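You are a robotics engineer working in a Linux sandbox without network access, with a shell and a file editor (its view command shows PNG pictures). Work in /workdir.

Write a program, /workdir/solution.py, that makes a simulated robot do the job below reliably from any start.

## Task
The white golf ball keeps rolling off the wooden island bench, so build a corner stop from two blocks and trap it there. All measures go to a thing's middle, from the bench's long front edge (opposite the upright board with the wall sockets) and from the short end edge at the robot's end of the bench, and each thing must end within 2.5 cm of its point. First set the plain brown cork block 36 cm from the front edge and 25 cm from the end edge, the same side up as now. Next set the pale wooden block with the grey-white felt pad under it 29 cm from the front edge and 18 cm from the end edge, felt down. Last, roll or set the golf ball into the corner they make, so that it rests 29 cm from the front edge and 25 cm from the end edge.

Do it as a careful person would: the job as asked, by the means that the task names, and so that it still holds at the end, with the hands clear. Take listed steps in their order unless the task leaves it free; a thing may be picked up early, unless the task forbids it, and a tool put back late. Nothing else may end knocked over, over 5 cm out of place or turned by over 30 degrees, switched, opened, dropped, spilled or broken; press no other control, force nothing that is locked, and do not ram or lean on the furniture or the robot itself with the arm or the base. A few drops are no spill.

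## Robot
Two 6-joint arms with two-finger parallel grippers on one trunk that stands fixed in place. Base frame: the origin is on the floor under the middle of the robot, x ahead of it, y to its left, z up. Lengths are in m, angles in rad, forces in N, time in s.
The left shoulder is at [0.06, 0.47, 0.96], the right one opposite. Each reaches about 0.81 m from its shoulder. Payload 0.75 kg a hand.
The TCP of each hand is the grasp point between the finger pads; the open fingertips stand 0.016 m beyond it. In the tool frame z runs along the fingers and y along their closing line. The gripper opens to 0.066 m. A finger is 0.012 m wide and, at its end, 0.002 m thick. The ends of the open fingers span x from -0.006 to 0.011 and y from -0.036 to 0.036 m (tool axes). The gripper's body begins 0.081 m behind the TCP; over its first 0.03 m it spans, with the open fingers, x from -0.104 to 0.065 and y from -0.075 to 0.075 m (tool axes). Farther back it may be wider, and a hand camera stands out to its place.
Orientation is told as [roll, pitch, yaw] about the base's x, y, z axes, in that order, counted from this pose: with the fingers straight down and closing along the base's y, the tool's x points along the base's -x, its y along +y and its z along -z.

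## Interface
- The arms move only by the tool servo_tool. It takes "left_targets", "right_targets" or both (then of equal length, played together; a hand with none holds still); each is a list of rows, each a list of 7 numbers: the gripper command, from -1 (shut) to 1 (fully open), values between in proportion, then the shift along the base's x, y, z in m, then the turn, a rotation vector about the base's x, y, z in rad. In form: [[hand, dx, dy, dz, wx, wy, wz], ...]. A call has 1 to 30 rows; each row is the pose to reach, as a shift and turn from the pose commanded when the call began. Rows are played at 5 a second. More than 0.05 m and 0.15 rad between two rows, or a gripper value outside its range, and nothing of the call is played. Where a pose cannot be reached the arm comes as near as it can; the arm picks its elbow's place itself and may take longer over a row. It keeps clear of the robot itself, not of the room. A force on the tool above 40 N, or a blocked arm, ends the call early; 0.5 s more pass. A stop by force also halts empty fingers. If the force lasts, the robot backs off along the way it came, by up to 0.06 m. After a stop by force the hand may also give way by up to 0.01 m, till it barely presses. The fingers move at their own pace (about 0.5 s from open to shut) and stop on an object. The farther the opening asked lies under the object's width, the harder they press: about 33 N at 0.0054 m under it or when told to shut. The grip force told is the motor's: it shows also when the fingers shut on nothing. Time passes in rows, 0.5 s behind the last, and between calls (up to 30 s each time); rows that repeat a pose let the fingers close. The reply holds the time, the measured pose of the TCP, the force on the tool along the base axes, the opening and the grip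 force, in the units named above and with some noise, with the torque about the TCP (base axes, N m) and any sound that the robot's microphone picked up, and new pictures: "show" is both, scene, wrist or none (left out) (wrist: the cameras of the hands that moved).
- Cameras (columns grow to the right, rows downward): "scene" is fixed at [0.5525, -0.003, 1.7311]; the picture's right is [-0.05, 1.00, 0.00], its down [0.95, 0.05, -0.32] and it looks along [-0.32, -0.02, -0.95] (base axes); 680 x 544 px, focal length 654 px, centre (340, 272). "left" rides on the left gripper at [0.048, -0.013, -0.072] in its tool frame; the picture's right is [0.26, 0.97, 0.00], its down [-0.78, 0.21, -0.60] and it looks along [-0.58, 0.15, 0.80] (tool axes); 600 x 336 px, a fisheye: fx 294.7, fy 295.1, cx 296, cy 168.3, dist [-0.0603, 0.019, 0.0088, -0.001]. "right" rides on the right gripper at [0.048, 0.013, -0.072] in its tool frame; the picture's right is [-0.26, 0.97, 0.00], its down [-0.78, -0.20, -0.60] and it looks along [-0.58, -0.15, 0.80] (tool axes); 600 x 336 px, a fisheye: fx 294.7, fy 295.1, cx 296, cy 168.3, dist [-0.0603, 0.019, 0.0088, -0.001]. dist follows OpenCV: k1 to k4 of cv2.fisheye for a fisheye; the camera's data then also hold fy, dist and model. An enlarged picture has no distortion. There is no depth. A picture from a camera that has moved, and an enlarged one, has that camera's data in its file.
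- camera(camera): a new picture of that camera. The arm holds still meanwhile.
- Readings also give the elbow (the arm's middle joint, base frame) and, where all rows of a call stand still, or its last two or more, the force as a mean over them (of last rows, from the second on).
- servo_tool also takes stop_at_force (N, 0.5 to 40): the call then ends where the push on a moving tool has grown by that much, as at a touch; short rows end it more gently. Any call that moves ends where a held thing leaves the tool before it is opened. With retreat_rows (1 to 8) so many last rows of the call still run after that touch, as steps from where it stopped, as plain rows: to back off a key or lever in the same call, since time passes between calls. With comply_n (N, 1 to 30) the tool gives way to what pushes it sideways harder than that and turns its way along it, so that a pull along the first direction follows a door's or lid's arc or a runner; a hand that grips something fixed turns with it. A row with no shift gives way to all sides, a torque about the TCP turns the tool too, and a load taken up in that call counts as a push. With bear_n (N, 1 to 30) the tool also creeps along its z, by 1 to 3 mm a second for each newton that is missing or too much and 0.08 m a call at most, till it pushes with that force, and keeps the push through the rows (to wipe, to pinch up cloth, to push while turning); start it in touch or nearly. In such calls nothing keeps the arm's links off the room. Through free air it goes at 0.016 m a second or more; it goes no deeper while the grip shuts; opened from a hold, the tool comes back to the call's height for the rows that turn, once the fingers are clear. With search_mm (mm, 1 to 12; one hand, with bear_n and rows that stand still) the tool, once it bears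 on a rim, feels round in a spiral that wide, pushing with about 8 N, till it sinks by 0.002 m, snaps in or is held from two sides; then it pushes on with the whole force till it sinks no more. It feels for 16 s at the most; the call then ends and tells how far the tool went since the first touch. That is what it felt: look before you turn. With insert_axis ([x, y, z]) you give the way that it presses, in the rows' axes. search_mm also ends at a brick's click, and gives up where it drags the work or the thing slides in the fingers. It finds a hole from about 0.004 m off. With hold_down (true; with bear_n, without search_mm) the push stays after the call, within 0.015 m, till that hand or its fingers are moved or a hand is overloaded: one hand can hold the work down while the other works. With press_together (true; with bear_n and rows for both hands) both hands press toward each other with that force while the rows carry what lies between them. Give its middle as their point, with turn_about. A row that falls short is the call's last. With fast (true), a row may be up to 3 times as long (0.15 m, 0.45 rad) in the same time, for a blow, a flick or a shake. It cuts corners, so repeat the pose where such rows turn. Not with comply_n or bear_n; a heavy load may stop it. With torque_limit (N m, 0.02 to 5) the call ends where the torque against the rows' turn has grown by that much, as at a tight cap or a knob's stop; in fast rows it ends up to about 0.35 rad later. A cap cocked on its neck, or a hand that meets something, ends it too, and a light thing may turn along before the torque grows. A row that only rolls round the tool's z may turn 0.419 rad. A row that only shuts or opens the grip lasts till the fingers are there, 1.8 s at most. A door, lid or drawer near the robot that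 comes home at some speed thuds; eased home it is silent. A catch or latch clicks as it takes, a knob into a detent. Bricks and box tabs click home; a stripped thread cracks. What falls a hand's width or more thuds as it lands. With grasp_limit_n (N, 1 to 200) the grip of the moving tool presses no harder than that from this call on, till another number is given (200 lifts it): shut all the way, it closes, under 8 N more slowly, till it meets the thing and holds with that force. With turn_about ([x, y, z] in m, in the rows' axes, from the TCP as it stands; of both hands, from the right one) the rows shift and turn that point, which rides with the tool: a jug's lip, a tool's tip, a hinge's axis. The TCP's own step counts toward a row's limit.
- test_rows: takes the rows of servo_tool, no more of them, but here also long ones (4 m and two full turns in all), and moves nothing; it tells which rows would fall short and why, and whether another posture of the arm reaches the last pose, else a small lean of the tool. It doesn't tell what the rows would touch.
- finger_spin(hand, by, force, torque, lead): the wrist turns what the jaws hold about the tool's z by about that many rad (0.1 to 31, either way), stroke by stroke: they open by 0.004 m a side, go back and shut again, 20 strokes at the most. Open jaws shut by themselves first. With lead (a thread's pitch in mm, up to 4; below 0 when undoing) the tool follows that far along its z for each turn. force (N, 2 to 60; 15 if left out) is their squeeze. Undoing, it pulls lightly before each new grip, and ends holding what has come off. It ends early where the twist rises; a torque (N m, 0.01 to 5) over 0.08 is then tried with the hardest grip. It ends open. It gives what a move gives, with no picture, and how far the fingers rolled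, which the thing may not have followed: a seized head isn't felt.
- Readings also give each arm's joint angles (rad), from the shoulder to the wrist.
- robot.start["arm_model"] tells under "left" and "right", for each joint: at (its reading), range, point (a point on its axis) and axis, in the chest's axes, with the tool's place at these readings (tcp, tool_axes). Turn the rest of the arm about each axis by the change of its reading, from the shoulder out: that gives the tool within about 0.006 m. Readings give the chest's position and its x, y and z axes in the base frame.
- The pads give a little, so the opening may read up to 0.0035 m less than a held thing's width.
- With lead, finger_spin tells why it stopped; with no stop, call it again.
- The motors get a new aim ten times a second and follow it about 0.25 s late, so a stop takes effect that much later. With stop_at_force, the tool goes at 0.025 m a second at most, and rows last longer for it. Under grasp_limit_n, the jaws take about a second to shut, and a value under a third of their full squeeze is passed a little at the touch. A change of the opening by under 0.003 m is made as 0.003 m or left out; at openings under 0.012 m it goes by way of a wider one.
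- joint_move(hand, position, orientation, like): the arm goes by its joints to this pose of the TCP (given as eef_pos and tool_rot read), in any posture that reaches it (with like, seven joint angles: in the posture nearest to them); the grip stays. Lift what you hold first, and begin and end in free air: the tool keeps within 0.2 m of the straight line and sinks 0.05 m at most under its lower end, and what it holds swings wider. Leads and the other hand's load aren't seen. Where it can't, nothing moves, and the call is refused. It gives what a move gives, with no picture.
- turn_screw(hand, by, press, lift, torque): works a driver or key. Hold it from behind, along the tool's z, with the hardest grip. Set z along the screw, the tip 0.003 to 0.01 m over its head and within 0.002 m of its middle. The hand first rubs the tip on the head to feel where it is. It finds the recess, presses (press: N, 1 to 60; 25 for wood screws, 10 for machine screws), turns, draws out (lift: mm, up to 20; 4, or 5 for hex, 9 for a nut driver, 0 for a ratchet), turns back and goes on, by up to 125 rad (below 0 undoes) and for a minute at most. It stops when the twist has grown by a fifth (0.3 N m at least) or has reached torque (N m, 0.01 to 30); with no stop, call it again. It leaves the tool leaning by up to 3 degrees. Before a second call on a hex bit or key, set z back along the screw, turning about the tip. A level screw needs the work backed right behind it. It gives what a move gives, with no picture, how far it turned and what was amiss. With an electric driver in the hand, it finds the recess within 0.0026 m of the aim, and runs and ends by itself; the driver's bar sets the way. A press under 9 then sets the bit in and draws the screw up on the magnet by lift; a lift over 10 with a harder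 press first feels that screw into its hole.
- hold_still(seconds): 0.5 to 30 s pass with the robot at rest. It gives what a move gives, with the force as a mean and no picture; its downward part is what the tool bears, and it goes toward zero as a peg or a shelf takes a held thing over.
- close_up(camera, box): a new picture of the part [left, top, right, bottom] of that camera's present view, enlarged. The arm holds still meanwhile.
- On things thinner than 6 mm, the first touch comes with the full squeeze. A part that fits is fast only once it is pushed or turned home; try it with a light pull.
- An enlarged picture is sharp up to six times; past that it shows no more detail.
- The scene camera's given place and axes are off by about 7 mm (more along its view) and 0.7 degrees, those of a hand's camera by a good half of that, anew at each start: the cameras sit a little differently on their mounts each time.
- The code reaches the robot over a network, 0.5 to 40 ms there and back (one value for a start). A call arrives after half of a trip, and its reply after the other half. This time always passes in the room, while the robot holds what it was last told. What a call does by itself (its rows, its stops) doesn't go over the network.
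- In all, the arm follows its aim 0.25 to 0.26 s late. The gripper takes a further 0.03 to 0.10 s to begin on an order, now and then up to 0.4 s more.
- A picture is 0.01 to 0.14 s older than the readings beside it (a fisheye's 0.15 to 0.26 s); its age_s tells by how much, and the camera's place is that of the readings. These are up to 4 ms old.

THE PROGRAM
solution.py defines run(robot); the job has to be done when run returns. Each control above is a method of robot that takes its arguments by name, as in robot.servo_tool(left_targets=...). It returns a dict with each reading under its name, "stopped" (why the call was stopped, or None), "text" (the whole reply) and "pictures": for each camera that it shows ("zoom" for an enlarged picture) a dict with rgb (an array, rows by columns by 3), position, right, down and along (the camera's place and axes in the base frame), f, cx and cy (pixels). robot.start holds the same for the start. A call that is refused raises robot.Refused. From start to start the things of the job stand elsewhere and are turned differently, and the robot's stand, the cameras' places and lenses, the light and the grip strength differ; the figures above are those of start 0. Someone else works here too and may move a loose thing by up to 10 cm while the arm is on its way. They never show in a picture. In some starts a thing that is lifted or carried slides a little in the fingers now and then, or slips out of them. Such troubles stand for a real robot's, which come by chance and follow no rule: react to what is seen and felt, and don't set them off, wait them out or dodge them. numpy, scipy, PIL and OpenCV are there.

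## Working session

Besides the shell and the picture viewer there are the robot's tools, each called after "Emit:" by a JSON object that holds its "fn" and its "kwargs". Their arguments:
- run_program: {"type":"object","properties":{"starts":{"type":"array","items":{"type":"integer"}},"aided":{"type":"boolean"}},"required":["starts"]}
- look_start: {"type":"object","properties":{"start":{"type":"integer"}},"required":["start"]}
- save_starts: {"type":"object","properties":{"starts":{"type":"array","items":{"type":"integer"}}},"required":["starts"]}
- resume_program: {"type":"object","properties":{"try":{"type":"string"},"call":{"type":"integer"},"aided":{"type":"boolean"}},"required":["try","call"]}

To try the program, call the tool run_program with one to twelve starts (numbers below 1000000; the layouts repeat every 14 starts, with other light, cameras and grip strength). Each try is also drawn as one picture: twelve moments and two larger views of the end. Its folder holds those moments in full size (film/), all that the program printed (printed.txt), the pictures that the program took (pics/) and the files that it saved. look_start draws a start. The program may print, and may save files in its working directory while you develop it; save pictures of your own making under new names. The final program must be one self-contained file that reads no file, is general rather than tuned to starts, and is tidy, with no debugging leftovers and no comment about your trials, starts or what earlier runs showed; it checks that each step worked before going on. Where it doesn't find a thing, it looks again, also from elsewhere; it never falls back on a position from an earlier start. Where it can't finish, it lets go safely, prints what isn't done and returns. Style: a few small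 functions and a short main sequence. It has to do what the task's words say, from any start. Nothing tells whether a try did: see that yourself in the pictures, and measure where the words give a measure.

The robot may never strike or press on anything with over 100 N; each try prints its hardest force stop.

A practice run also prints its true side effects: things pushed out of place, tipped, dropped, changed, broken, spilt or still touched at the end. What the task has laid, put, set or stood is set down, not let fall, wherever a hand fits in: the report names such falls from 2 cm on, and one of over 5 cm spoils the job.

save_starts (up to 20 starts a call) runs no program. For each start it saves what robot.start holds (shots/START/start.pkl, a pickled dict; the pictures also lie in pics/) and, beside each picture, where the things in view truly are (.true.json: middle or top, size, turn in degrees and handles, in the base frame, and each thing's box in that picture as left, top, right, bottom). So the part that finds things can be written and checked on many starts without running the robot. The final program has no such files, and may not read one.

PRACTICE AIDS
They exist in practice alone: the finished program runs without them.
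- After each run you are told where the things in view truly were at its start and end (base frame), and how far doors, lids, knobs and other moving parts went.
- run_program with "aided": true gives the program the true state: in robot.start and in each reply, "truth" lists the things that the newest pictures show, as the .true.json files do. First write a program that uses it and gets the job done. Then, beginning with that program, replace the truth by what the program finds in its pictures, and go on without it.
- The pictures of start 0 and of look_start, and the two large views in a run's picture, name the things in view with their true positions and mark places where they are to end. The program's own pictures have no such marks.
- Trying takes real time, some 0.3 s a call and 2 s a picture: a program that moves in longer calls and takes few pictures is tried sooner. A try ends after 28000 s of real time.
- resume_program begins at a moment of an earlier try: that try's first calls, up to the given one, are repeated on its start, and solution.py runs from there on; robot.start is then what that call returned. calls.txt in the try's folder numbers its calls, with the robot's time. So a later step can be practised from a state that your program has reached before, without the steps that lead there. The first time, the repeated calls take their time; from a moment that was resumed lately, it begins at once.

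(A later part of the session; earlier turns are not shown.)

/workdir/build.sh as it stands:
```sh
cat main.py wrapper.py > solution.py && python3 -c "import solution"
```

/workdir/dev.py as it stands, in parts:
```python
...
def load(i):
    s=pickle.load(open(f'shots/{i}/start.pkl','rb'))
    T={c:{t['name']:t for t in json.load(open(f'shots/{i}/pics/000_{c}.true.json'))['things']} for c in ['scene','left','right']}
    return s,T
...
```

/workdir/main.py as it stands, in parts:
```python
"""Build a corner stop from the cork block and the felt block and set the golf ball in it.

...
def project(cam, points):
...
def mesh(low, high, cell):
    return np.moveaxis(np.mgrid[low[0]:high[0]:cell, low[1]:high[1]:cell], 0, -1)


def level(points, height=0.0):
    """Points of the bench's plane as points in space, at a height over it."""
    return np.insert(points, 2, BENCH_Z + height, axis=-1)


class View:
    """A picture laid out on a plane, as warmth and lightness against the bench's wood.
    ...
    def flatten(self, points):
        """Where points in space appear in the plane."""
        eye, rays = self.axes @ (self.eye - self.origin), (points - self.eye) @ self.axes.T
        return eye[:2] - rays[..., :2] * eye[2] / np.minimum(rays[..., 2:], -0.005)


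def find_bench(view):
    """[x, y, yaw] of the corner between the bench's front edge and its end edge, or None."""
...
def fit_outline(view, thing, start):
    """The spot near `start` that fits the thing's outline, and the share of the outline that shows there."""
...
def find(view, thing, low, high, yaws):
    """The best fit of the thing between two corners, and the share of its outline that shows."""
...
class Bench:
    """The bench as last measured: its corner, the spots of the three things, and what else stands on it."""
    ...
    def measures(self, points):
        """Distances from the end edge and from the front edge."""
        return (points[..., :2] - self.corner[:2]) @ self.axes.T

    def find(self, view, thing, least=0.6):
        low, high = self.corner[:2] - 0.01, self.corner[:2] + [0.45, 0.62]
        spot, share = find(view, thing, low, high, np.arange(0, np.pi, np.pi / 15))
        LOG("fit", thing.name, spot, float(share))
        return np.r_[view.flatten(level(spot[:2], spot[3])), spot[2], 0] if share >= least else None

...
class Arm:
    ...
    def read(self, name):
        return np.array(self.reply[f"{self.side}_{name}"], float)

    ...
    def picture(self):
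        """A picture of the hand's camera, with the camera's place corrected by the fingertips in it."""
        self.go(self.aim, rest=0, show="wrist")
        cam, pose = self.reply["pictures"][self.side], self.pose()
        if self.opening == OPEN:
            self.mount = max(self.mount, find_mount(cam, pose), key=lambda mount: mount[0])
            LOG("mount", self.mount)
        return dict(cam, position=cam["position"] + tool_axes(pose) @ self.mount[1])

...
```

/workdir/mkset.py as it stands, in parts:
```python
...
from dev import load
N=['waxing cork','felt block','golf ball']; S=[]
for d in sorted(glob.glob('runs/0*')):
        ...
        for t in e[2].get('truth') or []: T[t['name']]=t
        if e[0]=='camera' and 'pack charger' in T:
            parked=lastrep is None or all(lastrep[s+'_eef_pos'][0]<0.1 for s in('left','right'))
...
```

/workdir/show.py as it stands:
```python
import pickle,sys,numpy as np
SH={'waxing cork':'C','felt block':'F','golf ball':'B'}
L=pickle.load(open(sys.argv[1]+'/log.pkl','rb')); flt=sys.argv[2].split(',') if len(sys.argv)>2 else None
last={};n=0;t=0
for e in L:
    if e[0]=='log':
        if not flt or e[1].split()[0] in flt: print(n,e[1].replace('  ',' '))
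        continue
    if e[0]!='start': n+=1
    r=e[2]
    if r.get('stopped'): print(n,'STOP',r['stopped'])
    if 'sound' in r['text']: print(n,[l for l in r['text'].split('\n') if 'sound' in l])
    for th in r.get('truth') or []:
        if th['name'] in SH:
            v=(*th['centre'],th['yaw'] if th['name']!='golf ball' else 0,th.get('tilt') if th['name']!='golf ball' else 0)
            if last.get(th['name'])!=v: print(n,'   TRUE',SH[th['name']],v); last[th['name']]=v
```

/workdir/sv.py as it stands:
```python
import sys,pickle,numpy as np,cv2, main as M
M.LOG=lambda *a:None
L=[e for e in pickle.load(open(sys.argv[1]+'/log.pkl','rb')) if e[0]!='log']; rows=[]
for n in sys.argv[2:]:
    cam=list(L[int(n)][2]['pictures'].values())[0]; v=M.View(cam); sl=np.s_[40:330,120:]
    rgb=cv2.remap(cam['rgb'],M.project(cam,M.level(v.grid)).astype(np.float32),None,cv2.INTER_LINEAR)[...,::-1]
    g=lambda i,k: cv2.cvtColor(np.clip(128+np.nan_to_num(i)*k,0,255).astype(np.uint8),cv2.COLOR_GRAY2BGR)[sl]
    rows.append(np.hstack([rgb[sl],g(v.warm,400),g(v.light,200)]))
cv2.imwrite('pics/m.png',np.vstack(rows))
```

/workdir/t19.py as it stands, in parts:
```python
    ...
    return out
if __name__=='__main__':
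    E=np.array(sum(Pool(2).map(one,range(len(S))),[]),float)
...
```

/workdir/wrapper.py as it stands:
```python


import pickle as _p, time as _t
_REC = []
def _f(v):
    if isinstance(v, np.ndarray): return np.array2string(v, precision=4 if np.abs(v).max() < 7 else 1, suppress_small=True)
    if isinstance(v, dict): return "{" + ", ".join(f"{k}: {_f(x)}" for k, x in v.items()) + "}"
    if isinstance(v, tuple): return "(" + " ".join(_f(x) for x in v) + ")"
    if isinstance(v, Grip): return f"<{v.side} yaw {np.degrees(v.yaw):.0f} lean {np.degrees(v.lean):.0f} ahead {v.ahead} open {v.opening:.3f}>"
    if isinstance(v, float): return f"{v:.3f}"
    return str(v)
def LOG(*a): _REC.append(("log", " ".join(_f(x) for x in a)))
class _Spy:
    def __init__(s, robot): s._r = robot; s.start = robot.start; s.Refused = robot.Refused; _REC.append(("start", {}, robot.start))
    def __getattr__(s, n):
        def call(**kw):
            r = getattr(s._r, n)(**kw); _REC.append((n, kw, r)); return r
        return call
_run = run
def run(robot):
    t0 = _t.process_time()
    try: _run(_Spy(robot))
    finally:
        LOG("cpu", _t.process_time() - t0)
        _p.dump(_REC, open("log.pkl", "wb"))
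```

```bash
cd /workdir; python3 score.py 'runs/014*'; python3 - <<'E'
import pickle,glob,numpy as np
for d in sorted(glob.glob('runs/014*')):
    L=[e for e in pickle.load(open(d+'/log.pkl','rb')) if e[0]!='log']
    k=[i for i,e in enumerate(L) if e[0]=='hold_still'][0]
    print(d,[[t['centre'] for t in L[i][2]['truth'] if t['name']=='golf ball'] for i in range(k-2,k+12)])
E
```

```text
runs/014_start105 144 calls |  
  3 C l -90/15>0/15 [8 C moved 50,-30,0] [10 share 0.00] |  
  14 C l -84/25>0/25 off(4,-1,0) grip(1,-1,-0) w0.044 | c(1,3) 
  48 F l 1/15>-90/15 off(7,-1,-2) grip(-1,1,-0) w0.039 | c(1,3) f(-1,2) 
  82 B r 25/0>19/30 off(6,7,-1) grip(0,-1,-2) w0.039 | c(1,3) f(-1,2) 
  109 B r 20/0>19/30 off(6,7,-1) grip(-0,-0,-1) w0.040 | c(1,3) f(-1,2) g(1,-1)
runs/014_start106 178 calls |  
  3 C r 89/0>135/0 off(2,-10,-1) grip(-1,0,-1) w0.044 |  
  38 C l -45/25>-0/25 |  
  44 C l -45/35>-0/35 off(-3,-25,-0) grip(0,-1,-1) w0.045 | c(4,7) 
  81 F l -0/20>-90/20 off(7,-27,2) grip(-0,1,-1) w0.039 | c(4,7) f(4,-4) 
  117 B r 40/0>10/30 off(0,-13,-1) [128 B moved 4,-4,0] grip(1,-1,-1) w0.040 | c(4,7) f(4,-4) 
  143 B r 18/0>10/30 off(1,-13,-2) [154 B moved 3,-6,0] [155 B moved -1,3,0] grip(-0,-1,-1) w0.040 | c(4,7) f(4,-4) g(6,-3)
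runs/014_start107 181 calls |  
  3 C l -90/35>-0/35 off(-2,9,-10) grip(2,0,1) w0.044 | c(-10,-7) 
  40 C l -4/15>-0/15 off(6,19,-3) grip(1,-0,2) w0.044 | c(2,5) 
  78 F l -0/15>-90/15 off(10,19,-3) grip(1,0,1) w0.040 | c(2,5) f(4,4) 
  118 B r 32/0>9/30 off(-2,4,-1) grip(0,-0,0) w0.040 | c(2,5) f(4,4) 
  145 B r 22/0>9/35 off(-0,4,-2) grip(1,-1,-4) w0.039 | c(2,5) f(5,6) g(-5,-9)
runs/014_start105 [[[0.3, -0.147, 0.919]], [[0.383, -0.111, 0.901]], [[0.383, -0.111, 0.901]], [[0.383, -0.111, 0.901]], [[0.383, -0.111, 0.901]], [[0.383, -0.111, 0.901]], [[0.383, -0.111, 0.901]], [[0.383, -0.111, 0.901]], [[0.383, -0.111, 0.901]], [[0.383, -0.111, 0.901]], [[0.383, -0.111, 0.901]], [[0.383, -0.111, 0.901]], [[0.383, -0.111, 0.901]], [[0.383, -0.111, 0.901]]]
runs/014_start106 [[[0.342, -0.02, 0.917]], [[0.41, -0.101, 0.901]], [[0.413, -0.106, 0.901]], [[0.413, -0.106, 0.901]], [[0.413, -0.106, 0.901]], [[0.413, -0.106, 0.901]], [[0.413, -0.106, 0.901]], [[0.413, -0.106, 0.901]], [[0.413, -0.106, 0.901]], [[0.413, -0.106, 0.901]], [[0.413, -0.106, 0.901]], [[0.413, -0.106, 0.901]], [[0.413, -0.106, 0.901]], [[0.413, -0.106, 0.901]]]
runs/014_start107 [[[0.276, -0.077, 0.914]], [[0.379, -0.077, 0.901]], [[0.379, -0.077, 0.901]], [[0.379, -0.077, 0.901]], [[0.379, -0.077, 0.901]], [[0.379, -0.077, 0.901]], [[0.379, -0.077, 0.901]], [[0.379, -0.077, 0.901]], [[0.379, -0.077, 0.901]], [[0.379, -0.077, 0.901]], [[0.379, -0.077, 0.901]], [[0.379, -0.077, 0.901]], [[0.379, -0.077, 0.901]], [[0.379, -0.077, 0.901]]]
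```

```bash
cd /workdir; sh build.sh; cat > t20.py <<'E'
import pickle,glob,numpy as np,main as M,sys
from multiprocessing import Pool
M.LOG=lambda *a:None
N={M.CORK:'waxing cork',M.FELT:'felt block',M.BALL:'golf ball'}
for a in sys.argv[1:]: exec(a)
def one(d):
    L=[e for e in pickle.load(open(d+'/log.pkl','rb')) if e[0]!='log']
    cams=[e[2] for e in L if e[0]=='camera']
    T={t['name']:t for t in L[0][2]['truth']}; ch=T['pack charger']['centre']; o=np.array([ch[0]-.15,ch[1]-.543])
    c=M.find_bench(M.View(cams[0]['pictures']['scene'])); v=M.View(cams[-1]['pictures']['scene']); c2=M.find_bench(v)
    T={t['name']:t for t in cams[-1]['truth']}; b=M.Bench(v,c); E=[]
    for th,n in N.items():
        sp,sh=M.fit_outline(v,th,np.r_[np.array(T[n]['centre'][:2])-o+c[:2],np.radians(T[n]['yaw']),0]) 
        sp,sh=M.find(v,th,sp[:2]-.02,sp[:2]+.02,sp[2]+np.array([0,.1,-.1]))
        if sp is None: E+=[np.nan]*3; continue
        s=v.flatten(M.level(sp[:2],sp[3])); E+=[*(b.measures(s)-(np.array(T[n]['centre'][:2])-o))*1e3,sp[3]*1e3]
    return d,np.r_[E,(c[:2]-o)*1e3,c[2]*1e3,(c2-c)*1e3,v.eye*1e3]
if __name__=='__main__':
    ds={d.split('_')[1]:d for d in sorted(glob.glob('runs/01*')) if 'Done' in open(d+'/printed.txt').read()}
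    R=Pool(2).map(one,list(ds.values())); np.set_printoptions(precision=0,suppress=True,linewidth=200,formatter={'float':lambda x:'%4.0f'%x})
    for d,r in R: print('%-13s'%d[5:],r)
    A=np.array([r for _,r in R]); print(np.nanmean(A,0).round(1).tolist(),np.nanstd(A,0).round(1).tolist())
E
python3 t20.py
```

```text
010_start14   [   7    4   10    5    3    4    6    2    1    8    8    5    0    0    0  294  -68 1760]
010_start5    [   3   -1    7    3   -1    3    2   -1   -2   -4   11   -1    0    0    0  393  -14 1760]
010_start6    [   5    2   15    4    0    6    5    2    0  -12   -5   -7    0    0    0  463   71 1729]
010_start8    [   0   -3    5    0   -2    2   -0   -3   -2    3   14  -10    0    0    0  495  -83 1766]
010_start9    [   1   -4    2    1   -4   -1    0   -4    1    7   -8   17    0    0    0  511   93 1710]
011_start10   [   5    3    8    4    3    9    5    2    3   15    0   -7    0    0    0  535  127 1705]
011_start11   [   2   -3    8    1   -2    4    1   -3    2   -3   10    2    0    0    0  523   12 1720]
011_start12   [   3    0    7    2    1    2    3   -0    1    6   -6    8    0    0    0  509 -107 1745]
011_start13   [   4    0   -1    4   -1    1    3   -0    1   -3   -5    2    0    0    0  305  302 2103]
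011_start21   [  -1   -4    9    1   -3    5   -0   -3    2   -5   -7   -1    0    0    0  390   70 1791]
011_start53   [   3   -3   -2    1   -2    0    2   -3    4    2   14   -1    0    0    0  640  -61 2047]
012_start16   [  -0   -4    0    0   -2   -4   -1   -3   -5    2   -9   -4    0    0    0  448 -169 1713]
012_start27   [   2   -2    2    2   -1   -3    1   -2    2   -3    7  -10    0    0    0  526 -232 1731]
012_start28   [   2   -1    4    2   -1    2    2   -2   -4   -0   -0   -1    0    0    0  424  -73 1761]
012_start46   [   4    1    4    3    1   -1    3    0    0    5   15    5    0    0    0  474 -331 2109]
012_start57   [  -3   -3    4   -2   -3   -1   -3   -4   -4   -9    5  -10    0    0    0  111  232 1741]
013_start100  [   1   -5    1    1   -4    2   -0   -5   -1  -13   12   -1    0    0    0  330   54 1760]
013_start101  [   2   -2    3    1   -1    2    1   -2    2    9   -1   -4   -0   -1    0  571 -159 2118]
013_start102  [   7    7    8    5    5    6    6    4    5  -12   10   -4    0    0    0  563  -62 1750]
013_start103  [   5    4   11    4    2    8    5    2    1   -4    2   -1   -1    0    0  562   37 1702]
013_start104  [   5   -1   -4    2   -1    5    2   -2    0    2   -1   -1    0    0    0  412   30 1744]
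013_start50   [   3    1   -6    3    1   -0    0    1    3    4  -25   -1    0    0    0  696 -109 2064]
014_start105  [   3   -2    4    4   -2   -2    3   -1   -2   -9   -4    2    1    0    0  333  191 1782]
014_start106  [   6    4    7    6    4    5    5    3    3   -6   15   -7    0    0    0  428 -122 2136]
014_start107  [  -3   -9   -0   -0   -6    3   -2   -7   -8    1   -1   -1    0    0    0  327   43 1749]
[2.7, -0.7, 4.1, 2.3, -0.7, 2.3, 1.9, -1.2, 0.2, -0.8, 2.0, -1.2, -0.0, -0.0, 0.0, 450.5, -13.1, 1827.8] [2.6, 3.4, 4.7, 1.9, 2.6, 3.2, 2.5, 2.6, 2.9, 7.1, 9.5, 5.9, 0.3, 0.2, 0.0, 122.9, 141.4, 153.1]
```

Emit:
{"fn": "run_program", "kwargs": {"starts": [108,109,110,111,112,113,114,115,116,117,118,119], "aided": true}}

```text
start 108: the program ran to its end; ended at 197 s after 108 calls; force stops 0; side effects: none; picture: runs/015_start108/film.png
truly, at the start (base frame, m): waxing cork middle [0.387, -0.028, 0.897], turned -90.0 degrees; island bench top top [1.35, 0.055, 0.88], turned -90.0 degrees; felt block middle [0.311, 0.122, 0.899], turned 0.0 degrees; golf ball middle [0.312, -0.104, 0.901], turned 90.0 degrees; pack charger middle [0.4, 0.265, 0.906], turned 0.0 degrees; cell test button middle [0.565, 0.215, 0.962], slid to -0.0 (shut 0.0, open 0.005); cell tester probe middle [0.6, 0.306, 1.1], turned to 0.0 degrees (shut 0.0, open 90.0); cell tester middle [0.6, 0.248, 0.952], turned 0.0 degrees; pack charger cord middle [0.463, 0.417, 0.919]; green d cell middle [0.65, 0.055, 0.91], turned 0.0 degrees
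truly, at the end (base frame, m): waxing cork middle [0.496, 0.086, 0.897], turned 0.0 degrees; island bench top top [1.35, 0.055, 0.88], turned -90.0 degrees; felt block middle [0.427, 0.012, 0.899], turned -90.0 degrees; golf ball middle [0.501, 0.006, 0.901], turned 84.0 degrees; pack charger middle [0.4, 0.265, 0.906], turned 0.0 degrees
truly, parts that move: cell test button slides from 0 (shut) to 5 (open) mm: -0 at the start, -0 to -0 on the way, -0 at the end; cell tester probe turns from 0 (shut) to 90 (open) degrees: 0 at the start, 0 to 0 on the way, 0 at the end; soldering station switch turns from 0 (shut) to 50 (open) degrees: -0 at the start, -0 to -0 on the way, -0 at the end
Done.

start 109: the program ran to its end; ended at 255 s after 138 calls; force stops 0; side effects: none; picture: runs/015_start109/film.png
truly, at the start (base frame, m): waxing cork middle [0.419, -0.061, 0.897], turned -90.0 degrees; island bench top top [1.35, 0.055, 0.88], turned -90.0 degrees; felt block middle [0.326, -0.009, 0.899], turned 0.0 degrees; golf ball middle [0.33, -0.096, 0.901], turned -72.0 degrees; pack charger middle [0.4, 0.265, 0.906], turned 0.0 degrees; cell test button middle [0.565, 0.215, 0.962], slid to -0.0 (shut 0.0, open 0.005); cell tester probe middle [0.6, 0.306, 1.1], turned to 0.0 degrees (shut 0.0, open 90.0); cell tester middle [0.6, 0.248, 0.952], turned 0.0 degrees; pack charger cord middle [0.463, 0.417, 0.919]; green d cell middle [0.65, 0.055, 0.91], turned 0.0 degrees; pack charger plug middle [0.49, 0.485, 1.01], turned 0.0 degrees
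truly, at the end (base frame, m): waxing cork middle [0.498, 0.079, 0.897], turned 0.0 degrees; island bench top top [1.35, 0.055, 0.88], turned -90.0 degrees; felt block middle [0.425, 0.01, 0.899], turned -90.0 degrees; golf ball middle [0.502, 0.006, 0.901], turned -78.0 degrees; pack charger middle [0.4, 0.265, 0.906], turned 0.0 degrees
truly, parts that move: cell test button slides from 0 (shut) to 5 (open) mm: -0 at the start, -0 to -0 on the way, -0 at the end; cell tester probe turns from 0 (shut) to 90 (open) degrees: 0 at the start, 0 to 0 on the way, 0 at the end; soldering station switch turns from 0 (shut) to 50 (open) degrees: -0 at the start, -0 to -0 on the way, -0 at the end
Looking again: the left hand finds the cork block away from where the scene camera shows it
Looking again: the felt block is not where it was
Done.

start 110: the program ran to its end; ended at 272 s after 150 calls; force stops 0; side effects: none; picture: runs/015_start110/film.png
truly, at the start (base frame, m): waxing cork middle [0.392, -0.199, 0.897], turned -90.0 degrees; island bench top top [1.35, 0.055, 0.88], turned -90.0 degrees; felt block middle [0.332, 0.046, 0.899], turned 0.0 degrees; golf ball middle [0.267, -0.101, 0.901], turned -93.0 degrees; pack charger middle [0.4, 0.265, 0.906], turned 0.0 degrees; cell test button middle [0.565, 0.215, 0.962], slid to -0.0 (shut 0.0, open 0.005); cell tester probe middle [0.6, 0.306, 1.1], turned to 0.0 degrees (shut 0.0, open 90.0); cell tester middle [0.6, 0.248, 0.952], turned 0.0 degrees; pack charger cord middle [0.463, 0.417, 0.919]; green d cell middle [0.65, 0.055, 0.91], turned 0.0 degrees
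truly, at the end (base frame, m): waxing cork middle [0.502, 0.089, 0.897], turned 0.0 degrees; island bench top top [1.35, 0.055, 0.88], turned -90.0 degrees; felt block middle [0.428, 0.022, 0.899], turned -89.0 degrees; golf ball middle [0.508, 0.007, 0.901], turned -106.0 degrees; pack charger middle [0.4, 0.265, 0.906], turned 0.0 degrees
truly, parts that move: cell test button slides from 0 (shut) to 5 (open) mm: -0 at the start, -0 to -0 on the way, -0 at the end; cell tester probe turns from 0 (shut) to 90 (open) degrees: 0 at the start, 0 to 0 on the way, 0 at the end; batteries drawer slides from 0 (shut) to 336 (open) mm: 0 at the start, 0 to 0 on the way, 0 at the end; soldering station switch turns from 0 (shut) to 50 (open) degrees: -0 at the start, -0 to -0 on the way, -0 at the end
Looking again: the right hand finds the cork block away from where the scene camera shows it
Done.

start 111: the program ran to its end; ended at 320 s after 164 calls; force stops 0; side effects: none; picture: runs/015_start111/film.png
truly, at the start (base frame, m): waxing cork middle [0.385, -0.166, 0.897], turned -90.0 degrees; island bench top top [1.4, 0.105, 0.88], turned -90.0 degrees; felt block middle [0.344, 0.11, 0.899], turned 0.0 degrees; golf ball middle [0.329, -0.017, 0.901], turned 21.0 degrees; pack charger middle [0.45, 0.315, 0.906], turned 0.0 degrees; cell test button middle [0.615, 0.265, 0.962], slid to -0.0 (shut 0.0, open 0.005); cell tester probe middle [0.65, 0.356, 1.1], turned to 0.0 degrees (shut 0.0, open 90.0); pack charger cord middle [0.513, 0.467, 0.919]; cell tester middle [0.65, 0.298, 0.952], turned 0.0 degrees; pack charger plug middle [0.54, 0.535, 1.01], turned 0.0 degrees; green d cell middle [0.7, 0.105, 0.91], turned 0.0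 degrees
truly, at the end (base frame, m): waxing cork middle [0.544, 0.131, 0.897], turned 0.0 degrees; island bench top top [1.4, 0.105, 0.88], turned -90.0 degrees; felt block middle [0.475, 0.058, 0.899], turned -90.0 degrees; golf ball middle [0.549, 0.055, 0.901], turned 65.0 degrees
truly, parts that move: cell test button slides from 0 (shut) to 5 (open) mm: -0 at the start, -0 to -0 on the way, -0 at the end; cell tester probe turns from 0 (shut) to 90 (open) degrees: 0 at the start, 0 to 0 on the way, 0 at the end; batteries drawer slides from 0 (shut) to 336 (open) mm: 0 at the start, 0 to 0 on the way, 0 at the end
Looking again: the right hand finds the cork block away from where the scene camera shows it
Looking again: the cork block is not where it was
Looking again: the left hand finds the cork block away from where the scene camera shows it
Done.

start 112: the program ran to its end; ended at 196 s after 106 calls; force stops 0; side effects: none; picture: runs/015_start112/film.png
truly, at the start (base frame, m): waxing cork middle [0.398, -0.098, 0.897], turned -90.0 degrees; island bench top top [1.4, 0.055, 0.88], turned -90.0 degrees; felt block middle [0.371, 0.046, 0.899], turned 0.0 degrees; golf ball middle [0.328, -0.019, 0.901], turned 151.0 degrees; pack charger middle [0.45, 0.265, 0.906], turned 0.0 degrees; cell test button middle [0.615, 0.215, 0.962], slid to -0.0 (shut 0.0, open 0.005); pack charger cord middle [0.513, 0.417, 0.919]; cell tester probe middle [0.65, 0.306, 1.1], turned to 0.0 degrees (shut 0.0, open 90.0); cell tester middle [0.65, 0.248, 0.952], turned 0.0 degrees
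truly, at the end (base frame, m): waxing cork middle [0.548, 0.085, 0.897], turned 1.0 degrees; island bench top top [1.4, 0.055, 0.88], turned -90.0 degrees; felt block middle [0.476, 0.009, 0.899], turned -92.0 degrees; golf ball middle [0.55, 0.007, 0.901], turned 140.0 degrees
truly, parts that move: cell test button slides from 0 (shut) to 5 (open) mm: -0 at the start, -0 to -0 on the way, -0 at the end; cell tester probe turns from 0 (shut) to 90 (open) degrees: 0 at the start, 0 to 0 on the way, 0 at the end; soldering station switch turns from 0 (shut) to 50 (open) degrees: -0 at the start, -0 to -0 on the way, -0 at the end
Done.

start 113: the program ran to its end; ended at 192 s after 111 calls; force stops 0; side effects: none; picture: runs/015_start113/film.png
truly, at the start (base frame, m): waxing cork middle [0.389, -0.072, 0.897], turned -90.0 degrees; island bench top top [1.35, 0.155, 0.88], turned -90.0 degrees; felt block middle [0.295, 0.078, 0.899], turned 0.0 degrees; golf ball middle [0.426, 0.039, 0.901], turned -173.0 degrees; pack charger middle [0.4, 0.365, 0.906], turned 0.0 degrees; cell test button middle [0.565, 0.315, 0.962], slid to -0.0 (shut 0.0, open 0.005); cell tester probe middle [0.6, 0.406, 1.1], turned to 0.0 degrees (shut 0.0, open 90.0); cell tester middle [0.6, 0.348, 0.952], turned 0.0 degrees; green d cell middle [0.65, 0.155, 0.91], turned 0.0 degrees; pack charger cord middle [0.463, 0.517, 0.919]
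truly, at the end (base frame, m): waxing cork middle [0.501, 0.186, 0.897], turned 2.0 degrees; island bench top top [1.35, 0.155, 0.88], turned -90.0 degrees; felt block middle [0.427, 0.114, 0.899], turned -91.0 degrees; golf ball middle [0.502, 0.108, 0.901], turned -133.0 degrees; pack charger middle [0.4, 0.365, 0.906], turned 0.0 degrees
truly, parts that move: cell test button slides from 0 (shut) to 5 (open) mm: -0 at the start, -0 to -0 on the way, -0 at the end; cell tester probe turns from 0 (shut) to 90 (open) degrees: 0 at the start, 0 to 0 on the way, 0 at the end
Done.

start 114: the program ran to its end; ended at 195 s after 109 calls; force stops 0; side effects: none; picture: runs/015_start114/film.png
truly, at the start (base frame, m): waxing cork middle [0.365, -0.113, 0.897], turned -90.0 degrees; island bench top top [1.35, 0.055, 0.88], turned -90.0 degrees; felt block middle [0.329, 0.06, 0.899], turned 0.0 degrees; golf ball middle [0.353, -0.033, 0.901], turned 175.0 degrees; pack charger middle [0.4, 0.265, 0.906], turned 0.0 degrees; cell test button middle [0.565, 0.215, 0.962], slid to -0.0 (shut 0.0, open 0.005); cell tester probe middle [0.6, 0.306, 1.1], turned to 0.0 degrees (shut 0.0, open 90.0); pack charger cord middle [0.463, 0.417, 0.919]; cell tester middle [0.6, 0.248, 0.952], turned 0.0 degrees; green d cell middle [0.65, 0.055, 0.91], turned 0.0 degrees
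truly, at the end (base frame, m): waxing cork middle [0.497, 0.087, 0.897], turned -1.0 degrees; island bench top top [1.35, 0.055, 0.88], turned -90.0 degrees; felt block middle [0.428, 0.014, 0.899], turned -90.0 degrees; golf ball middle [0.499, 0.011, 0.901], turned 154.0 degrees; pack charger middle [0.4, 0.265, 0.906], turned 0.0 degrees
truly, parts that move: cell test button slides from 0 (shut) to 5 (open) mm: -0 at the start, -0 to -0 on the way, -0 at the end; cell tester probe turns from 0 (shut) to 90 (open) degrees: 0 at the start, 0 to 0 on the way, 0 at the end; soldering station switch turns from 0 (shut) to 50 (open) degrees: -0 at the start, -0 to -0 on the way, -0 at the end
Done.

start 115: the program ran to its end; ended at 308 s after 180 calls; force stops 0; side effects: none; picture: runs/015_start115/film.png
truly, at the start (base frame, m): waxing cork middle [0.391, -0.232, 0.897], turned -90.0 degrees; island bench top top [1.35, 0.055, 0.88], turned -90.0 degrees; felt block middle [0.347, 0.129, 0.899], turned 0.0 degrees; golf ball middle [0.294, -0.091, 0.901], turned 40.0 degrees; pack charger middle [0.4, 0.265, 0.906], turned 0.0 degrees; cell test button middle [0.565, 0.215, 0.962], slid to -0.0 (shut 0.0, open 0.005); cell tester probe middle [0.6, 0.306, 1.1], turned to 0.0 degrees (shut 0.0, open 90.0); cell tester middle [0.6, 0.248, 0.952], turned 0.0 degrees; pack charger cord middle [0.463, 0.417, 0.919]; green d cell middle [0.65, 0.055, 0.91], turned 0.0 degrees; pack charger plug middle [0.49, 0.485, 1.01], turned 0.0 degrees
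truly, at the end (base frame, m): waxing cork middle [0.502, 0.084, 0.897], turned 0.0 degrees; felt block middle [0.428, 0.007, 0.899], turned -92.0 degrees; golf ball middle [0.51, 0.006, 0.901], turned 29.0 degrees; pack charger middle [0.4, 0.265, 0.906], turned 0.0 degrees
truly, parts that move: cell test button slides from 0 (shut) to 5 (open) mm: -0 at the start, -0 to -0 on the way, -0 at the end; cell tester probe turns from 0 (shut) to 90 (open) degrees: 0 at the start, 0 to 0 on the way, 0 at the end; batteries drawer slides from 0 (shut) to 336 (open) mm: 0 at the start, 0 to 0 on the way, 0 at the end; soldering station switch turns from 0 (shut) to 50 (open) degrees: -0 at the start, -0 to -0 on the way, -0 at the end
Done.

start 116: the program ran to its end; ended at 268 s after 148 calls; force stops 0; side effects: none; picture: runs/015_start116/film.png
truly, at the start (base frame, m): waxing cork middle [0.333, -0.239, 0.897], turned -90.0 degrees; island bench top top [1.35, 0.055, 0.88], turned -90.0 degrees; felt block middle [0.303, 0.099, 0.899], turned 0.0 degrees; golf ball middle [0.294, 0.034, 0.901], turned -122.0 degrees; pack charger middle [0.4, 0.265, 0.906], turned 0.0 degrees; cell test button middle [0.565, 0.215, 0.962], slid to -0.0 (shut 0.0, open 0.005); cell tester probe middle [0.6, 0.306, 1.1], turned to 0.0 degrees (shut 0.0, open 90.0); pack charger cord middle [0.463, 0.417, 0.919]; cell tester middle [0.6, 0.248, 0.952], turned 0.0 degrees; green d cell middle [0.65, 0.055, 0.91], turned 0.0 degrees; pack charger plug middle [0.49, 0.485, 1.01], turned 0.0 degrees
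truly, at the end (base frame, m): waxing cork middle [0.498, 0.084, 0.897], turned 0.0 degrees; island bench top top [1.35, 0.055, 0.88], turned -90.0 degrees; felt block middle [0.428, 0.009, 0.899], turned -91.0 degrees; golf ball middle [0.501, 0.007, 0.901], turned -159.0 degrees; pack charger middle [0.4, 0.265, 0.906], turned 0.0 degrees
truly, parts that move: cell test button slides from 0 (shut) to 5 (open) mm: -0 at the start, -0 to -0 on the way, -0 at the end; cell tester probe turns from 0 (shut) to 90 (open) degrees: 0 at the start, 0 to 0 on the way, 0 at the end; batteries drawer slides from 0 (shut) to 336 (open) mm: 0 at the start, 0 to 0 on the way, 0 at the end; soldering station switch turns from 0 (shut) to 50 (open) degrees: -0 at the start, -0 to -0 on the way, -0 at the end
Done.

start 117: the program ran to its end; ended at 316 s after 165 calls; force stops 0; side effects: none; picture: runs/015_start117/film.png
truly, at the start (base frame, m): waxing cork middle [0.381, -0.18, 0.897], turned -90.0 degrees; island bench top top [1.35, 0.055, 0.88], turned -90.0 degrees; felt block middle [0.357, 0.068, 0.899], turned 0.0 degrees; golf ball middle [0.275, -0.033, 0.901], turned -138.0 degrees; pack charger middle [0.4, 0.265, 0.906], turned 0.0 degrees; cell test button middle [0.565, 0.215, 0.962], slid to -0.0 (shut 0.0, open 0.005); cell tester probe middle [0.6, 0.306, 1.1], turned to 0.0 degrees (shut 0.0, open 90.0); cell tester middle [0.6, 0.248, 0.952], turned 0.0 degrees; pack charger cord middle [0.463, 0.417, 0.919]; green d cell middle [0.65, 0.055, 0.91], turned 0.0 degrees
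truly, at the end (base frame, m): waxing cork middle [0.499, 0.084, 0.897], turned 0.0 degrees; island bench top top [1.35, 0.055, 0.88], turned -90.0 degrees; felt block middle [0.424, 0.009, 0.899], turned -91.0 degrees; golf ball middle [0.499, 0.013, 0.901], turned -153.0 degrees; pack charger middle [0.4, 0.265, 0.906], turned 0.0 degrees
truly, parts that move: cell test button slides from 0 (shut) to 5 (open) mm: -0 at the start, -0 to -0 on the way, -0 at the end; cell tester probe turns from 0 (shut) to 90 (open) degrees: 0 at the start, 0 to 0 on the way, 0 at the end; soldering station switch turns from 0 (shut) to 50 (open) degrees: -0 at the start, -0 to -0 on the way, -0 at the end
Looking again: the felt block is not in sight
Done.

start 118: the program ran to its end; ended at 284 s after 155 calls; force stops 0; side effects: none; picture: runs/015_start118/film.png
truly, at the start (base frame, m): waxing cork middle [0.378, -0.145, 0.897], turned -90.0 degrees; island bench top top [1.35, 0.055, 0.88], turned -90.0 degrees; felt block middle [0.359, 0.08, 0.899], turned 0.0 degrees; golf ball middle [0.31, -0.09, 0.901], turned -171.0 degrees; pack charger middle [0.4, 0.265, 0.906], turned 0.0 degrees; cell test button middle [0.565, 0.215, 0.962], slid to -0.0 (shut 0.0, open 0.005); cell tester probe middle [0.6, 0.306, 1.1], turned to 0.0 degrees (shut 0.0, open 90.0); cell tester middle [0.6, 0.248, 0.952], turned 0.0 degrees; pack charger cord middle [0.463, 0.417, 0.919]; pack charger plug middle [0.49, 0.485, 1.01], turned 0.0 degrees; green d cell middle [0.65, 0.055, 0.91], turned 0.0 degrees
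truly, at the end (base frame, m): waxing cork middle [0.499, 0.086, 0.897], turned 0.0 degrees; island bench top top [1.35, 0.055, 0.88], turned -90.0 degrees; felt block middle [0.432, 0.015, 0.899], turned -90.0 degrees; golf ball middle [0.497, 0.011, 0.901], turned 167.0 degrees; pack charger middle [0.4, 0.265, 0.906], turned 0.0 degrees
truly, parts that move: cell test button slides from 0 (shut) to 5 (open) mm: -0 at the start, -0 to -0 on the way, -0 at the end; cell tester probe turns from 0 (shut) to 90 (open) degrees: 0 at the start, 0 to 0 on the way, 0 at the end; soldering station switch turns from 0 (shut) to 50 (open) degrees: -0 at the start, -0 to -0 on the way, -0 at the end
Looking again: the felt block is not where it was
Done.

start 119: the program ran to its end; ended at 199 s after 109 calls; force stops 0; side effects: none; picture: runs/015_start119/film.png
truly, at the start (base frame, m): waxing cork middle [0.331, -0.025, 0.897], turned -90.0 degrees; island bench top top [1.35, 0.055, 0.88], turned -90.0 degrees; felt block middle [0.283, 0.209, 0.899], turned 0.0 degrees; golf ball middle [0.303, -0.142, 0.901], turned -68.0 degrees; pack charger middle [0.4, 0.265, 0.906], turned 0.0 degrees; cell test button middle [0.565, 0.215, 0.962], slid to -0.0 (shut 0.0, open 0.005); cell tester probe middle [0.6, 0.306, 1.1], turned to 0.0 degrees (shut 0.0, open 90.0); cell tester middle [0.6, 0.248, 0.952], turned 0.0 degrees; pack charger cord middle [0.463, 0.417, 0.919]; green d cell middle [0.65, 0.055, 0.91], turned 0.0 degrees; pack charger plug middle [0.49, 0.485, 1.01], turned 0.0 degrees
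truly, at the end (base frame, m): waxing cork middle [0.497, 0.085, 0.897], turned 1.0 degrees; island bench top top [1.35, 0.055, 0.88], turned -90.0 degrees; felt block middle [0.428, 0.014, 0.899], turned -90.0 degrees; golf ball middle [0.501, 0.016, 0.901], turned -74.0 degrees; pack charger middle [0.4, 0.265, 0.906], turned 0.0 degrees
truly, parts that move: cell test button slides from 0 (shut) to 5 (open) mm: -0 at the start, -0 to -0 on the way, -0 at the end; cell tester probe turns from 0 (shut) to 90 (open) degrees: 0 at the start, 0 to 0 on the way, 0 at the end; soldering station switch turns from 0 (shut) to 50 (open) degrees: -0 at the start, -0 to -0 on the way, -0 at the end
Done.
```

```bash
cd /workdir; python3 score.py 'runs/015_start109' 'runs/015_start11[01578]'; python3 show.py runs/015_start117 fit,bench | grep -B8 -A12 "None\|felt block.* 0\.[0-5]" | cut -c1-150 | head -50
```

```text
runs/015_start109 138 calls |  
  3 C l -90/30>-0/30 |  
  11 C l -91/30>-0/30 off(-20,-8,4) grip(-2,1,-1) w0.044 | c(3,-1) 
  53 F l -0/20>-90/20 [59 F moved 81,5,0] [60 F moved 7,0,0] [61 share 0.00] | c(3,-1) f(-15,-14) 
  65 F l 0/25>-90/25 off(-18,-4,-4) grip(0,1,1) w0.039 | c(2,-1) f(-4,0) 
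  100 B r 24/0>18/35 off(-16,-6,-2) grip(-0,-0,-0) w0.040 | c(2,-1) f(-4,0) g(5,-5)
runs/015_start110 150 calls |  
  3 C r 90/0>135/0 |  
  9 C r 90/10>135/10 off(17,2,-8) grip(-2,-1,-1) w0.044 |  
  43 C l -44/15>-0/15 off(17,13,-2) grip(0,-2,-2) w0.044 | c(3,2) 
  80 F l -0/15>-90/15 off(18,16,-6) grip(0,1,-2) w0.039 | c(3,2) f(-2,7) 
  115 B r 34/0>20/30 off(18,6,-5) grip(-0,0,-0) w0.041 | c(3,3) f(-2,6) g(8,-9)
runs/015_start111 164 calls |  
  3 C r 91/0>135/0 |  
  9 C r 91/10>90/10 [15 C moved 82,-18,0] [17 share 0.00] |  
  21 C r 85/0>90/0 off(2,-22,-1) grip(-1,1,-4) w0.044 |  
  54 C l -89/25>0/25 |  
  60 C l -89/35>0/35 off(4,-22,2) grip(0,0,-0) w0.044 | c(1,4) 
  94 F l -0/15>-90/15 off(6,-23,-2) grip(1,-0,0) w0.039 | c(1,4) f(0,-0) 
  129 B l -41/5>-1/35 off(6,-22,-1) grip(-2,2,0) w0.040 | c(1,4) f(0,-0) g(5,-4)
runs/015_start115 180 calls |  
  3 C r 90/0>90/0 off(-0,14,-4) grip(0,1,-1) w0.044 |  
  38 C l -91/20>-0/20 off(-3,14,-1) grip(-0,-0,-0) w0.044 | c(1,0) 
  76 F l -1/35>-90/35 off(2,21,-4) grip(-1,0,2) w0.039 | c(2,0) f(1,9) 
  111 F l -88/15>-90/15 off(-2,12,-2) grip(-0,-1,1) w0.039 | c(2,0) f(-3,-7) 
  144 B r 29/0>18/35 off(-0,19,-6) grip(-1,-0,-0) w0.040 | c(2,0) f(-3,-7) g(9,-7)
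runs/015_start117 165 calls |  
  7 C r 90/0>90/0 off(6,3,-1) grip(-1,1,-1) w0.044 |  MISSING 
  49 C l -88/25>0/25 off(9,-3,-0) grip(-0,-1,1) w0.044 | c(2,2) 
  85 F l 0/20>-90/20 off(8,-4,-4) grip(2,0,-1) w0.039 | c(2,2) f(-4,-3) 
  120 B r 36/0>19/30 off(10,2,-3) [131 B moved 3,-4,0] grip(1,-2,-0) w0.040 | c(2,2) g(1,0) MISSING | c(2,2) g(1,0) f(-4,-3)
runs/015_start118 155 calls |  
  3 C r 91/0>136/0 off(9,1,-2) grip(-2,0,-4) w0.044 |  
  38 C l -44/35>1/35 off(9,1,-1) grip(0,1,1) w0.044 | c(-0,3) 
  72 F l 1/20>-89/20 [78 F moved -28,66,0] [79 share 0.00] | c(-0,3) 
  83 F l 1/20>-89/20 off(14,5,0) grip(1,1,-2) w0.039 | c(-0,3) f(3,2) 
  119 B r 28/0>10/35 off(11,-0,-4) grip(-2,-1,-2) w0.039 | c(-0,3) f(3,2) g(-3,-2)
0    TRUE C (0.381, -0.18, 0.897, -90.0, 0)
0    TRUE F (0.357, 0.068, 0.899, 0.0, 0)
0    TRUE B (0.275, -0.033, 0.901, 0, 0)
3 fit cork block [ 0.3752 -0.1817 1.5661 0.0032] 0.767
3 fit felt block [0.3473 0.0669 0.0074 0.0006] 0.578
3 fit golf ball [ 0.2652 -0.0353 0.0157 -0.0012] 0.700
4 fit felt block [ 0.2753 -0.2374 1.599  0.0018] 0.467
7 fit felt block [ 0.3476 0.0854 0.0373 -0.0144] 0.789
7 bench [ 0.2404 -0.2798 0.005 ] {cork block: ([0.1346 0.0972] [ 0.3745 -0.1819 1.5661 0.  ]), golf ball: ([0.0265 0.2443] [ 0.2656 -0.0354 0.0157 0. 
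10 fit cork block [ 0.3757 -0.1781 1.5999 -0.0015] 0.989
11 fit cork block [ 0.3756 -0.1781 1.5994 -0.0013] 1.000
13 fit cork block [ 0.3774 -0.1794 1.593 -0.0018] 1.000
15 fit cork block [ 0.38  -0.1787 1.5914 -0.0014] 1.000
16 fit golf ball [ 0.2652 -0.0352 0.0125 -0.0012] 0.711
16 fit felt block [ 0.374 -0.2494 0.0169 0.0034] 0.300
19    TRUE C (0.38, -0.18, 0.897, -90.0, 0)
20    TRUE C (0.374, -0.185, 0.915, -90.0, 3)
21    TRUE C (0.368, -0.153, 0.931, -90.0, 1)
22    TRUE C (0.356, -0.122, 0.93, -90.0, 1)
23    TRUE C (0.345, -0.091, 0.929, -90.0, 1)
24    TRUE C (0.345, -0.087, 0.93, -90.0, 1)
25    TRUE C (0.346, -0.085, 0.929, -90.0, 1)
26    TRUE C (0.347, -0.084, 0.926, -90.0, 1)
27    TRUE C (0.346, -0.086, 0.921, -90.0, 1)
28    TRUE C (0.345, -0.087, 0.917, -90.0, 1)
29    TRUE C (0.345, -0.086, 0.914, -90.0, 1)
30    TRUE C (0.345, -0.087, 0.91, -90.0, 1)
31    TRUE C (0.345, -0.087, 0.907, -90.0, 1)
32    TRUE C (0.346, -0.086, 0.902, -90.0, 1)
33    TRUE C (0.346, -0.087, 0.898, -90.0, 1)
34    TRUE C (0.346, -0.086, 0.897, -90.0, 0)
35    TRUE C (0.347, -0.086, 0.897, -90.0, 0)
36    TRUE C (0.347, -0.086, 0.898, -90.0, 0)
37    TRUE C (0.347, -0.086, 0.897, -90.0, 0)
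42 fit cork block [ 0.3386 -0.0881 1.6065 0.003 ] 0.989
42 fit felt block [ 0.2752 -0.2374 1.6024 0.0018] 0.478
42 fit golf ball [ 0.2652 -0.0353 0.0013 -0.0011] 0.711
43 fit felt block [ 0.2752 -0.2374 1.6039 0.0018] 0.478
46 fit felt block [ 0.2652 -0.221  1.6146 0.0029] 0.500
49 fit felt block [ 0.6524 -0.2158 2.0944 0.  ] 0.000
49 bench [ 0.2404 -0.2798 0.005 ] {cork block: ([0.0984 0.1913] [ 0.3379 -0.088  1.6065 0.  ]), golf ball: ([0.0264 0.2443] [ 0.2656 -0.0354 0.0013 0.
52 fit cork block [ 0.3482 -0.0929 1.6033 0.0013] 0.900
54 fit cork block [ 0.3477 -0.0921 1.6072 0.0022] 0.944
56 fit cork block [ 0.3477 -0.0926 1.6033 0.0001] 0.933
58 fit cork block [ 0.3466 -0.0914 1.608 -0.0004] 0.989
59 fit golf ball [0.5674 0.1961 0.0249 0.0028] 0.322
62    TRUE C (0.347, -0.087, 0.898, -90.0, 0)
63    TRUE C (0.345, -0.084, 0.922, -90.0, 1)
64    TRUE C (0.394, -0.027, 0.903, -61.0, 3)
65    TRUE C (0.446, 0.029, 0.905, -31.0, 3)
```

```bash
cd /workdir; python3 show.py runs/015_start117 fit | grep felt | cut -c1-90 | tail -22;  python3 sv.py runs/015_start117 3 42; grep -n camera runs/015_start117/calls.txt | tr '\n' ';'
```

```text
4 fit felt block [ 0.2753 -0.2374 1.599  0.0018] 0.467
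7 fit felt block [ 0.3476 0.0854 0.0373 -0.0144] 0.789
16 fit felt block [ 0.374 -0.2494 0.0169 0.0034] 0.300
42 fit felt block [ 0.2752 -0.2374 1.6024 0.0018] 0.478
43 fit felt block [ 0.2752 -0.2374 1.6039 0.0018] 0.478
46 fit felt block [ 0.2652 -0.221  1.6146 0.0029] 0.500
49 fit felt block [ 0.6524 -0.2158 2.0944 0.  ] 0.000
84 fit felt block [0.3474 0.0669 0.005 0.0007] 0.578
85 fit felt block [0.3474 0.0668 0.0072 0.001 ] 0.600
88 fit felt block [ 0.3554 0.061 -0.0055 -0.0057] 0.911
90 fit felt block [ 0.3544 0.0618 0.0097 -0.0031] 0.744
93 fit felt block [ 0.3548 0.063  0.0094 -0.0037] 0.778
95 fit felt block [ 0.3551 0.0636 0.0116 -0.0041] 0.978
120 fit felt block [0.4153 0.0076 1.5674 0.0047] 0.644
129 fit felt block [0.4153 0.0078 1.5697 0.0034] 0.933
154 fit felt block [0.4152 0.0075 1.5715 0.0029] 0.478
155 fit felt block [0.4152 0.0075 1.5697 0.0032] 0.500
158 fit felt block [ 0.2654 -0.221  1.6176 0.0027] 0.500
161 fit felt block [ 0.6524 -0.2198 1.885  0.  ] 0.000
162 fit felt block [0.4153 0.0076 1.566 0.0046] 0.589
163 fit felt block [0.4154 0.0076 1.5687 0.0047] 0.611
165 fit felt block [0.4152 0.0075 1.5714 0.0043] 0.556
3:3 6.6 s camera;4:4 12.0 s camera;16:16 39.9 s camera;42:42 77.1 s camera;43:43 81.9 s camera;59:59 116.4 s camera;84:84 156.5 s camera;85:85 161.1 s camera;96:96 180.2 s camera;120:120 222.6 s camera;129:129 238.3 s camera;154:154 281.2 s camera;155:155 285.8 s camera;162:162 307.5 s camera;163:163 311.2 s camera;165:165 316.0 s camera;
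```

View /workdir/pics/m.png

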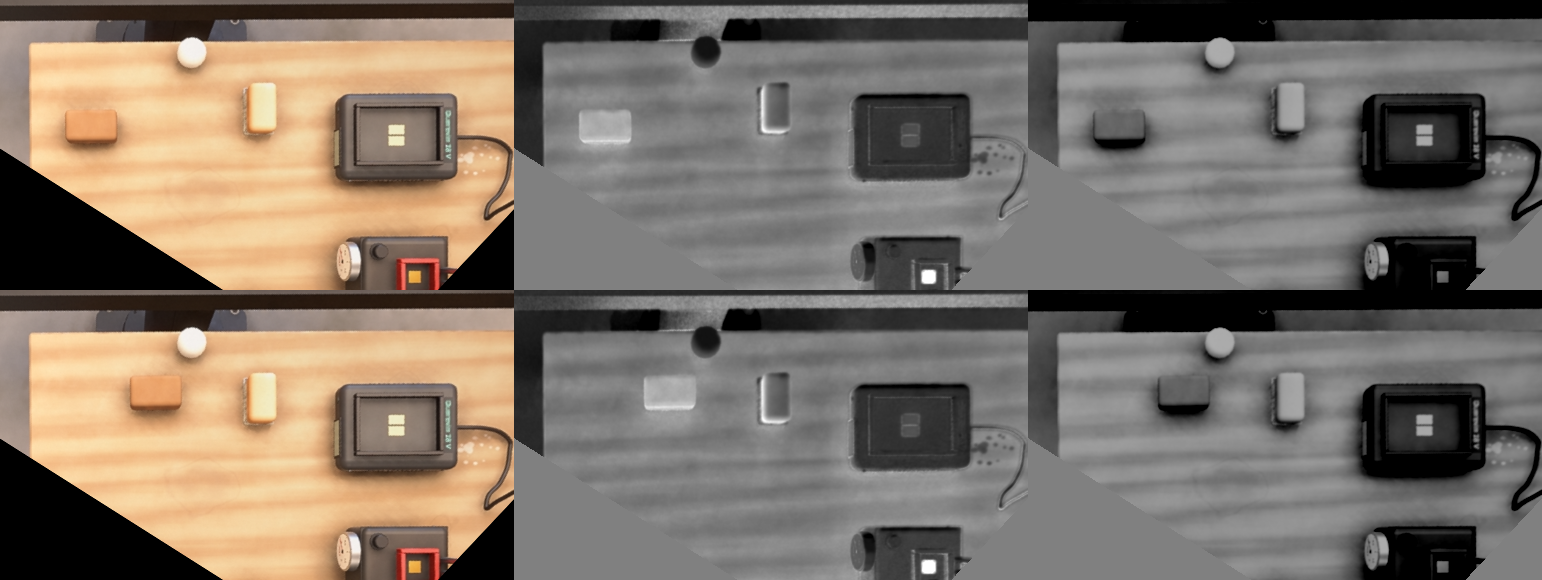

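```bash
cd /workdir; cat mkset.py; python3 - <<'E'
import pickle,numpy as np,main as M,glob
M.LOG=lambda *a:None
rows=[]
for d in sorted(glob.glob('runs/01*')):
    L=[e for e in pickle.load(open(d+'/log.pkl','rb')) if e[0]=='camera']
    r=L[0][2]; cam=r['pictures']['scene']; T={t['name']:t for t in r['truth']}
    f=np.array(T['felt block']['centre']); f[2]=.918
    p=M.project(cam,f).astype(int); top=cam['rgb'][p[1]-2:p[1]+3,p[0]-2:p[0]+3].reshape(-1,3).mean(0)
    q=M.project(cam,M.level(M.mesh((.33,-.2),(.6,.1),.01))).astype(int).reshape(-1,2); q=q[(q>=0).all(1)&(q<[680,544]).all(1)]
    b=np.median(cam['rgb'][q[:,1],q[:,0]],0); w=lambda c:np.log((c[1]+8)/(c[2]+8))
    rows.append((b[1],d[5:],b,top.round(),round(w(top)-w(b),2),round(np.log((top[1]+8)/(b[1]+8)),2)))
for r in sorted(rows,key=lambda r:r[0])[::-1][:22]: print(*r[1:])
E
```

```text
"""collect survey scene pictures with truth -> set.pkl"""
import pickle,glob,numpy as np,sys
from dev import load
N=['waxing cork','felt block','golf ball']; S=[]
for d in sorted(glob.glob('runs/0*')):
    if int(d[5:8])<8: continue
    L=pickle.load(open(d+'/log.pkl','rb')); n=-1; T={}; seen=[]; prevmove=True
    for e in L:
        if e[0]=='log': continue
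        n+=1
        for t in e[2].get('truth') or []: T[t['name']]=t
        if e[0]=='camera' and 'pack charger' in T:
            parked=lastrep is None or all(lastrep[s+'_eef_pos'][0]<0.1 for s in('left','right'))
            key=[tuple(np.round(T[k]['centre'],2)) for k in N if k in T]
            if (parked,key) not in seen:
                seen.append((parked,key)); S.append((f'{d[5:]}:{n}',parked,e[2]['pictures']['scene'],dict(T)))
        if e[0]!='camera': lastrep=e[2]
for i in range(60):
    s,T=load(i); A={}; [A.update(T[k]) for k in T]; S.append((f'shot{i}',False,s['pictures']['scene'],A))
pickle.dump(S,open('set.pkl','wb')); print(len(S),sum(s[1] for s in S))
011_start21 [255. 232. 173.] [254. 254. 211.] -0.1 0.09
011_start10 [255. 220. 168.] [255. 254. 203.] -0.04 0.14
011_start11 [255. 217. 164.] [255. 254. 182.] 0.05 0.15
011_start53 [255. 214. 161.] [255. 247. 173.] 0.07 0.14
015_start116 [255. 207. 155.] [255. 253. 193.] -0.02 0.19
015_start112 [251. 204. 152.] [255. 247. 189.] -0.02 0.18
015_start117 [242. 199. 147.] [242. 233. 191.] -0.1 0.15
015_start114 [249. 198. 150.] [255. 236. 173.] 0.03 0.17
015_start111 [224. 189. 139.] [162. 129.  91.] 0.03 -0.36
013_start50 [226. 187. 144.] [223. 191. 152.] -0.03 0.02
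012_start50 [226. 187. 144.] [223. 191. 152.] -0.03 0.02
014_start107 [255. 185. 122.] [255. 222. 162.] -0.1 0.17
013_start103 [220. 182. 133.] [237. 217. 158.] 0.0 0.17
010_start6 [220. 179. 135.] [254. 235. 175.] 0.02 0.26
011_start12 [224. 178. 131.] [254. 222. 157.] 0.04 0.21
012_start16 [223. 177. 130.] [255. 223. 156.] 0.05 0.22
013_start101 [232. 176. 122.] [252. 212. 149.] -0.01 0.18
011_start13 [203. 175. 134.] [252. 232. 172.] 0.03 0.27
014_start106 [224. 173. 122.] [211. 144.  87.] 0.13 -0.18
012_start57 [223. 173. 133.] [254. 224. 168.] 0.03 0.25
015_start118 [219. 172. 122.] [244. 216. 157.] -0.02 0.22
015_start108 [217. 171. 120.] [248. 211. 149.] -0.0 0.2
```

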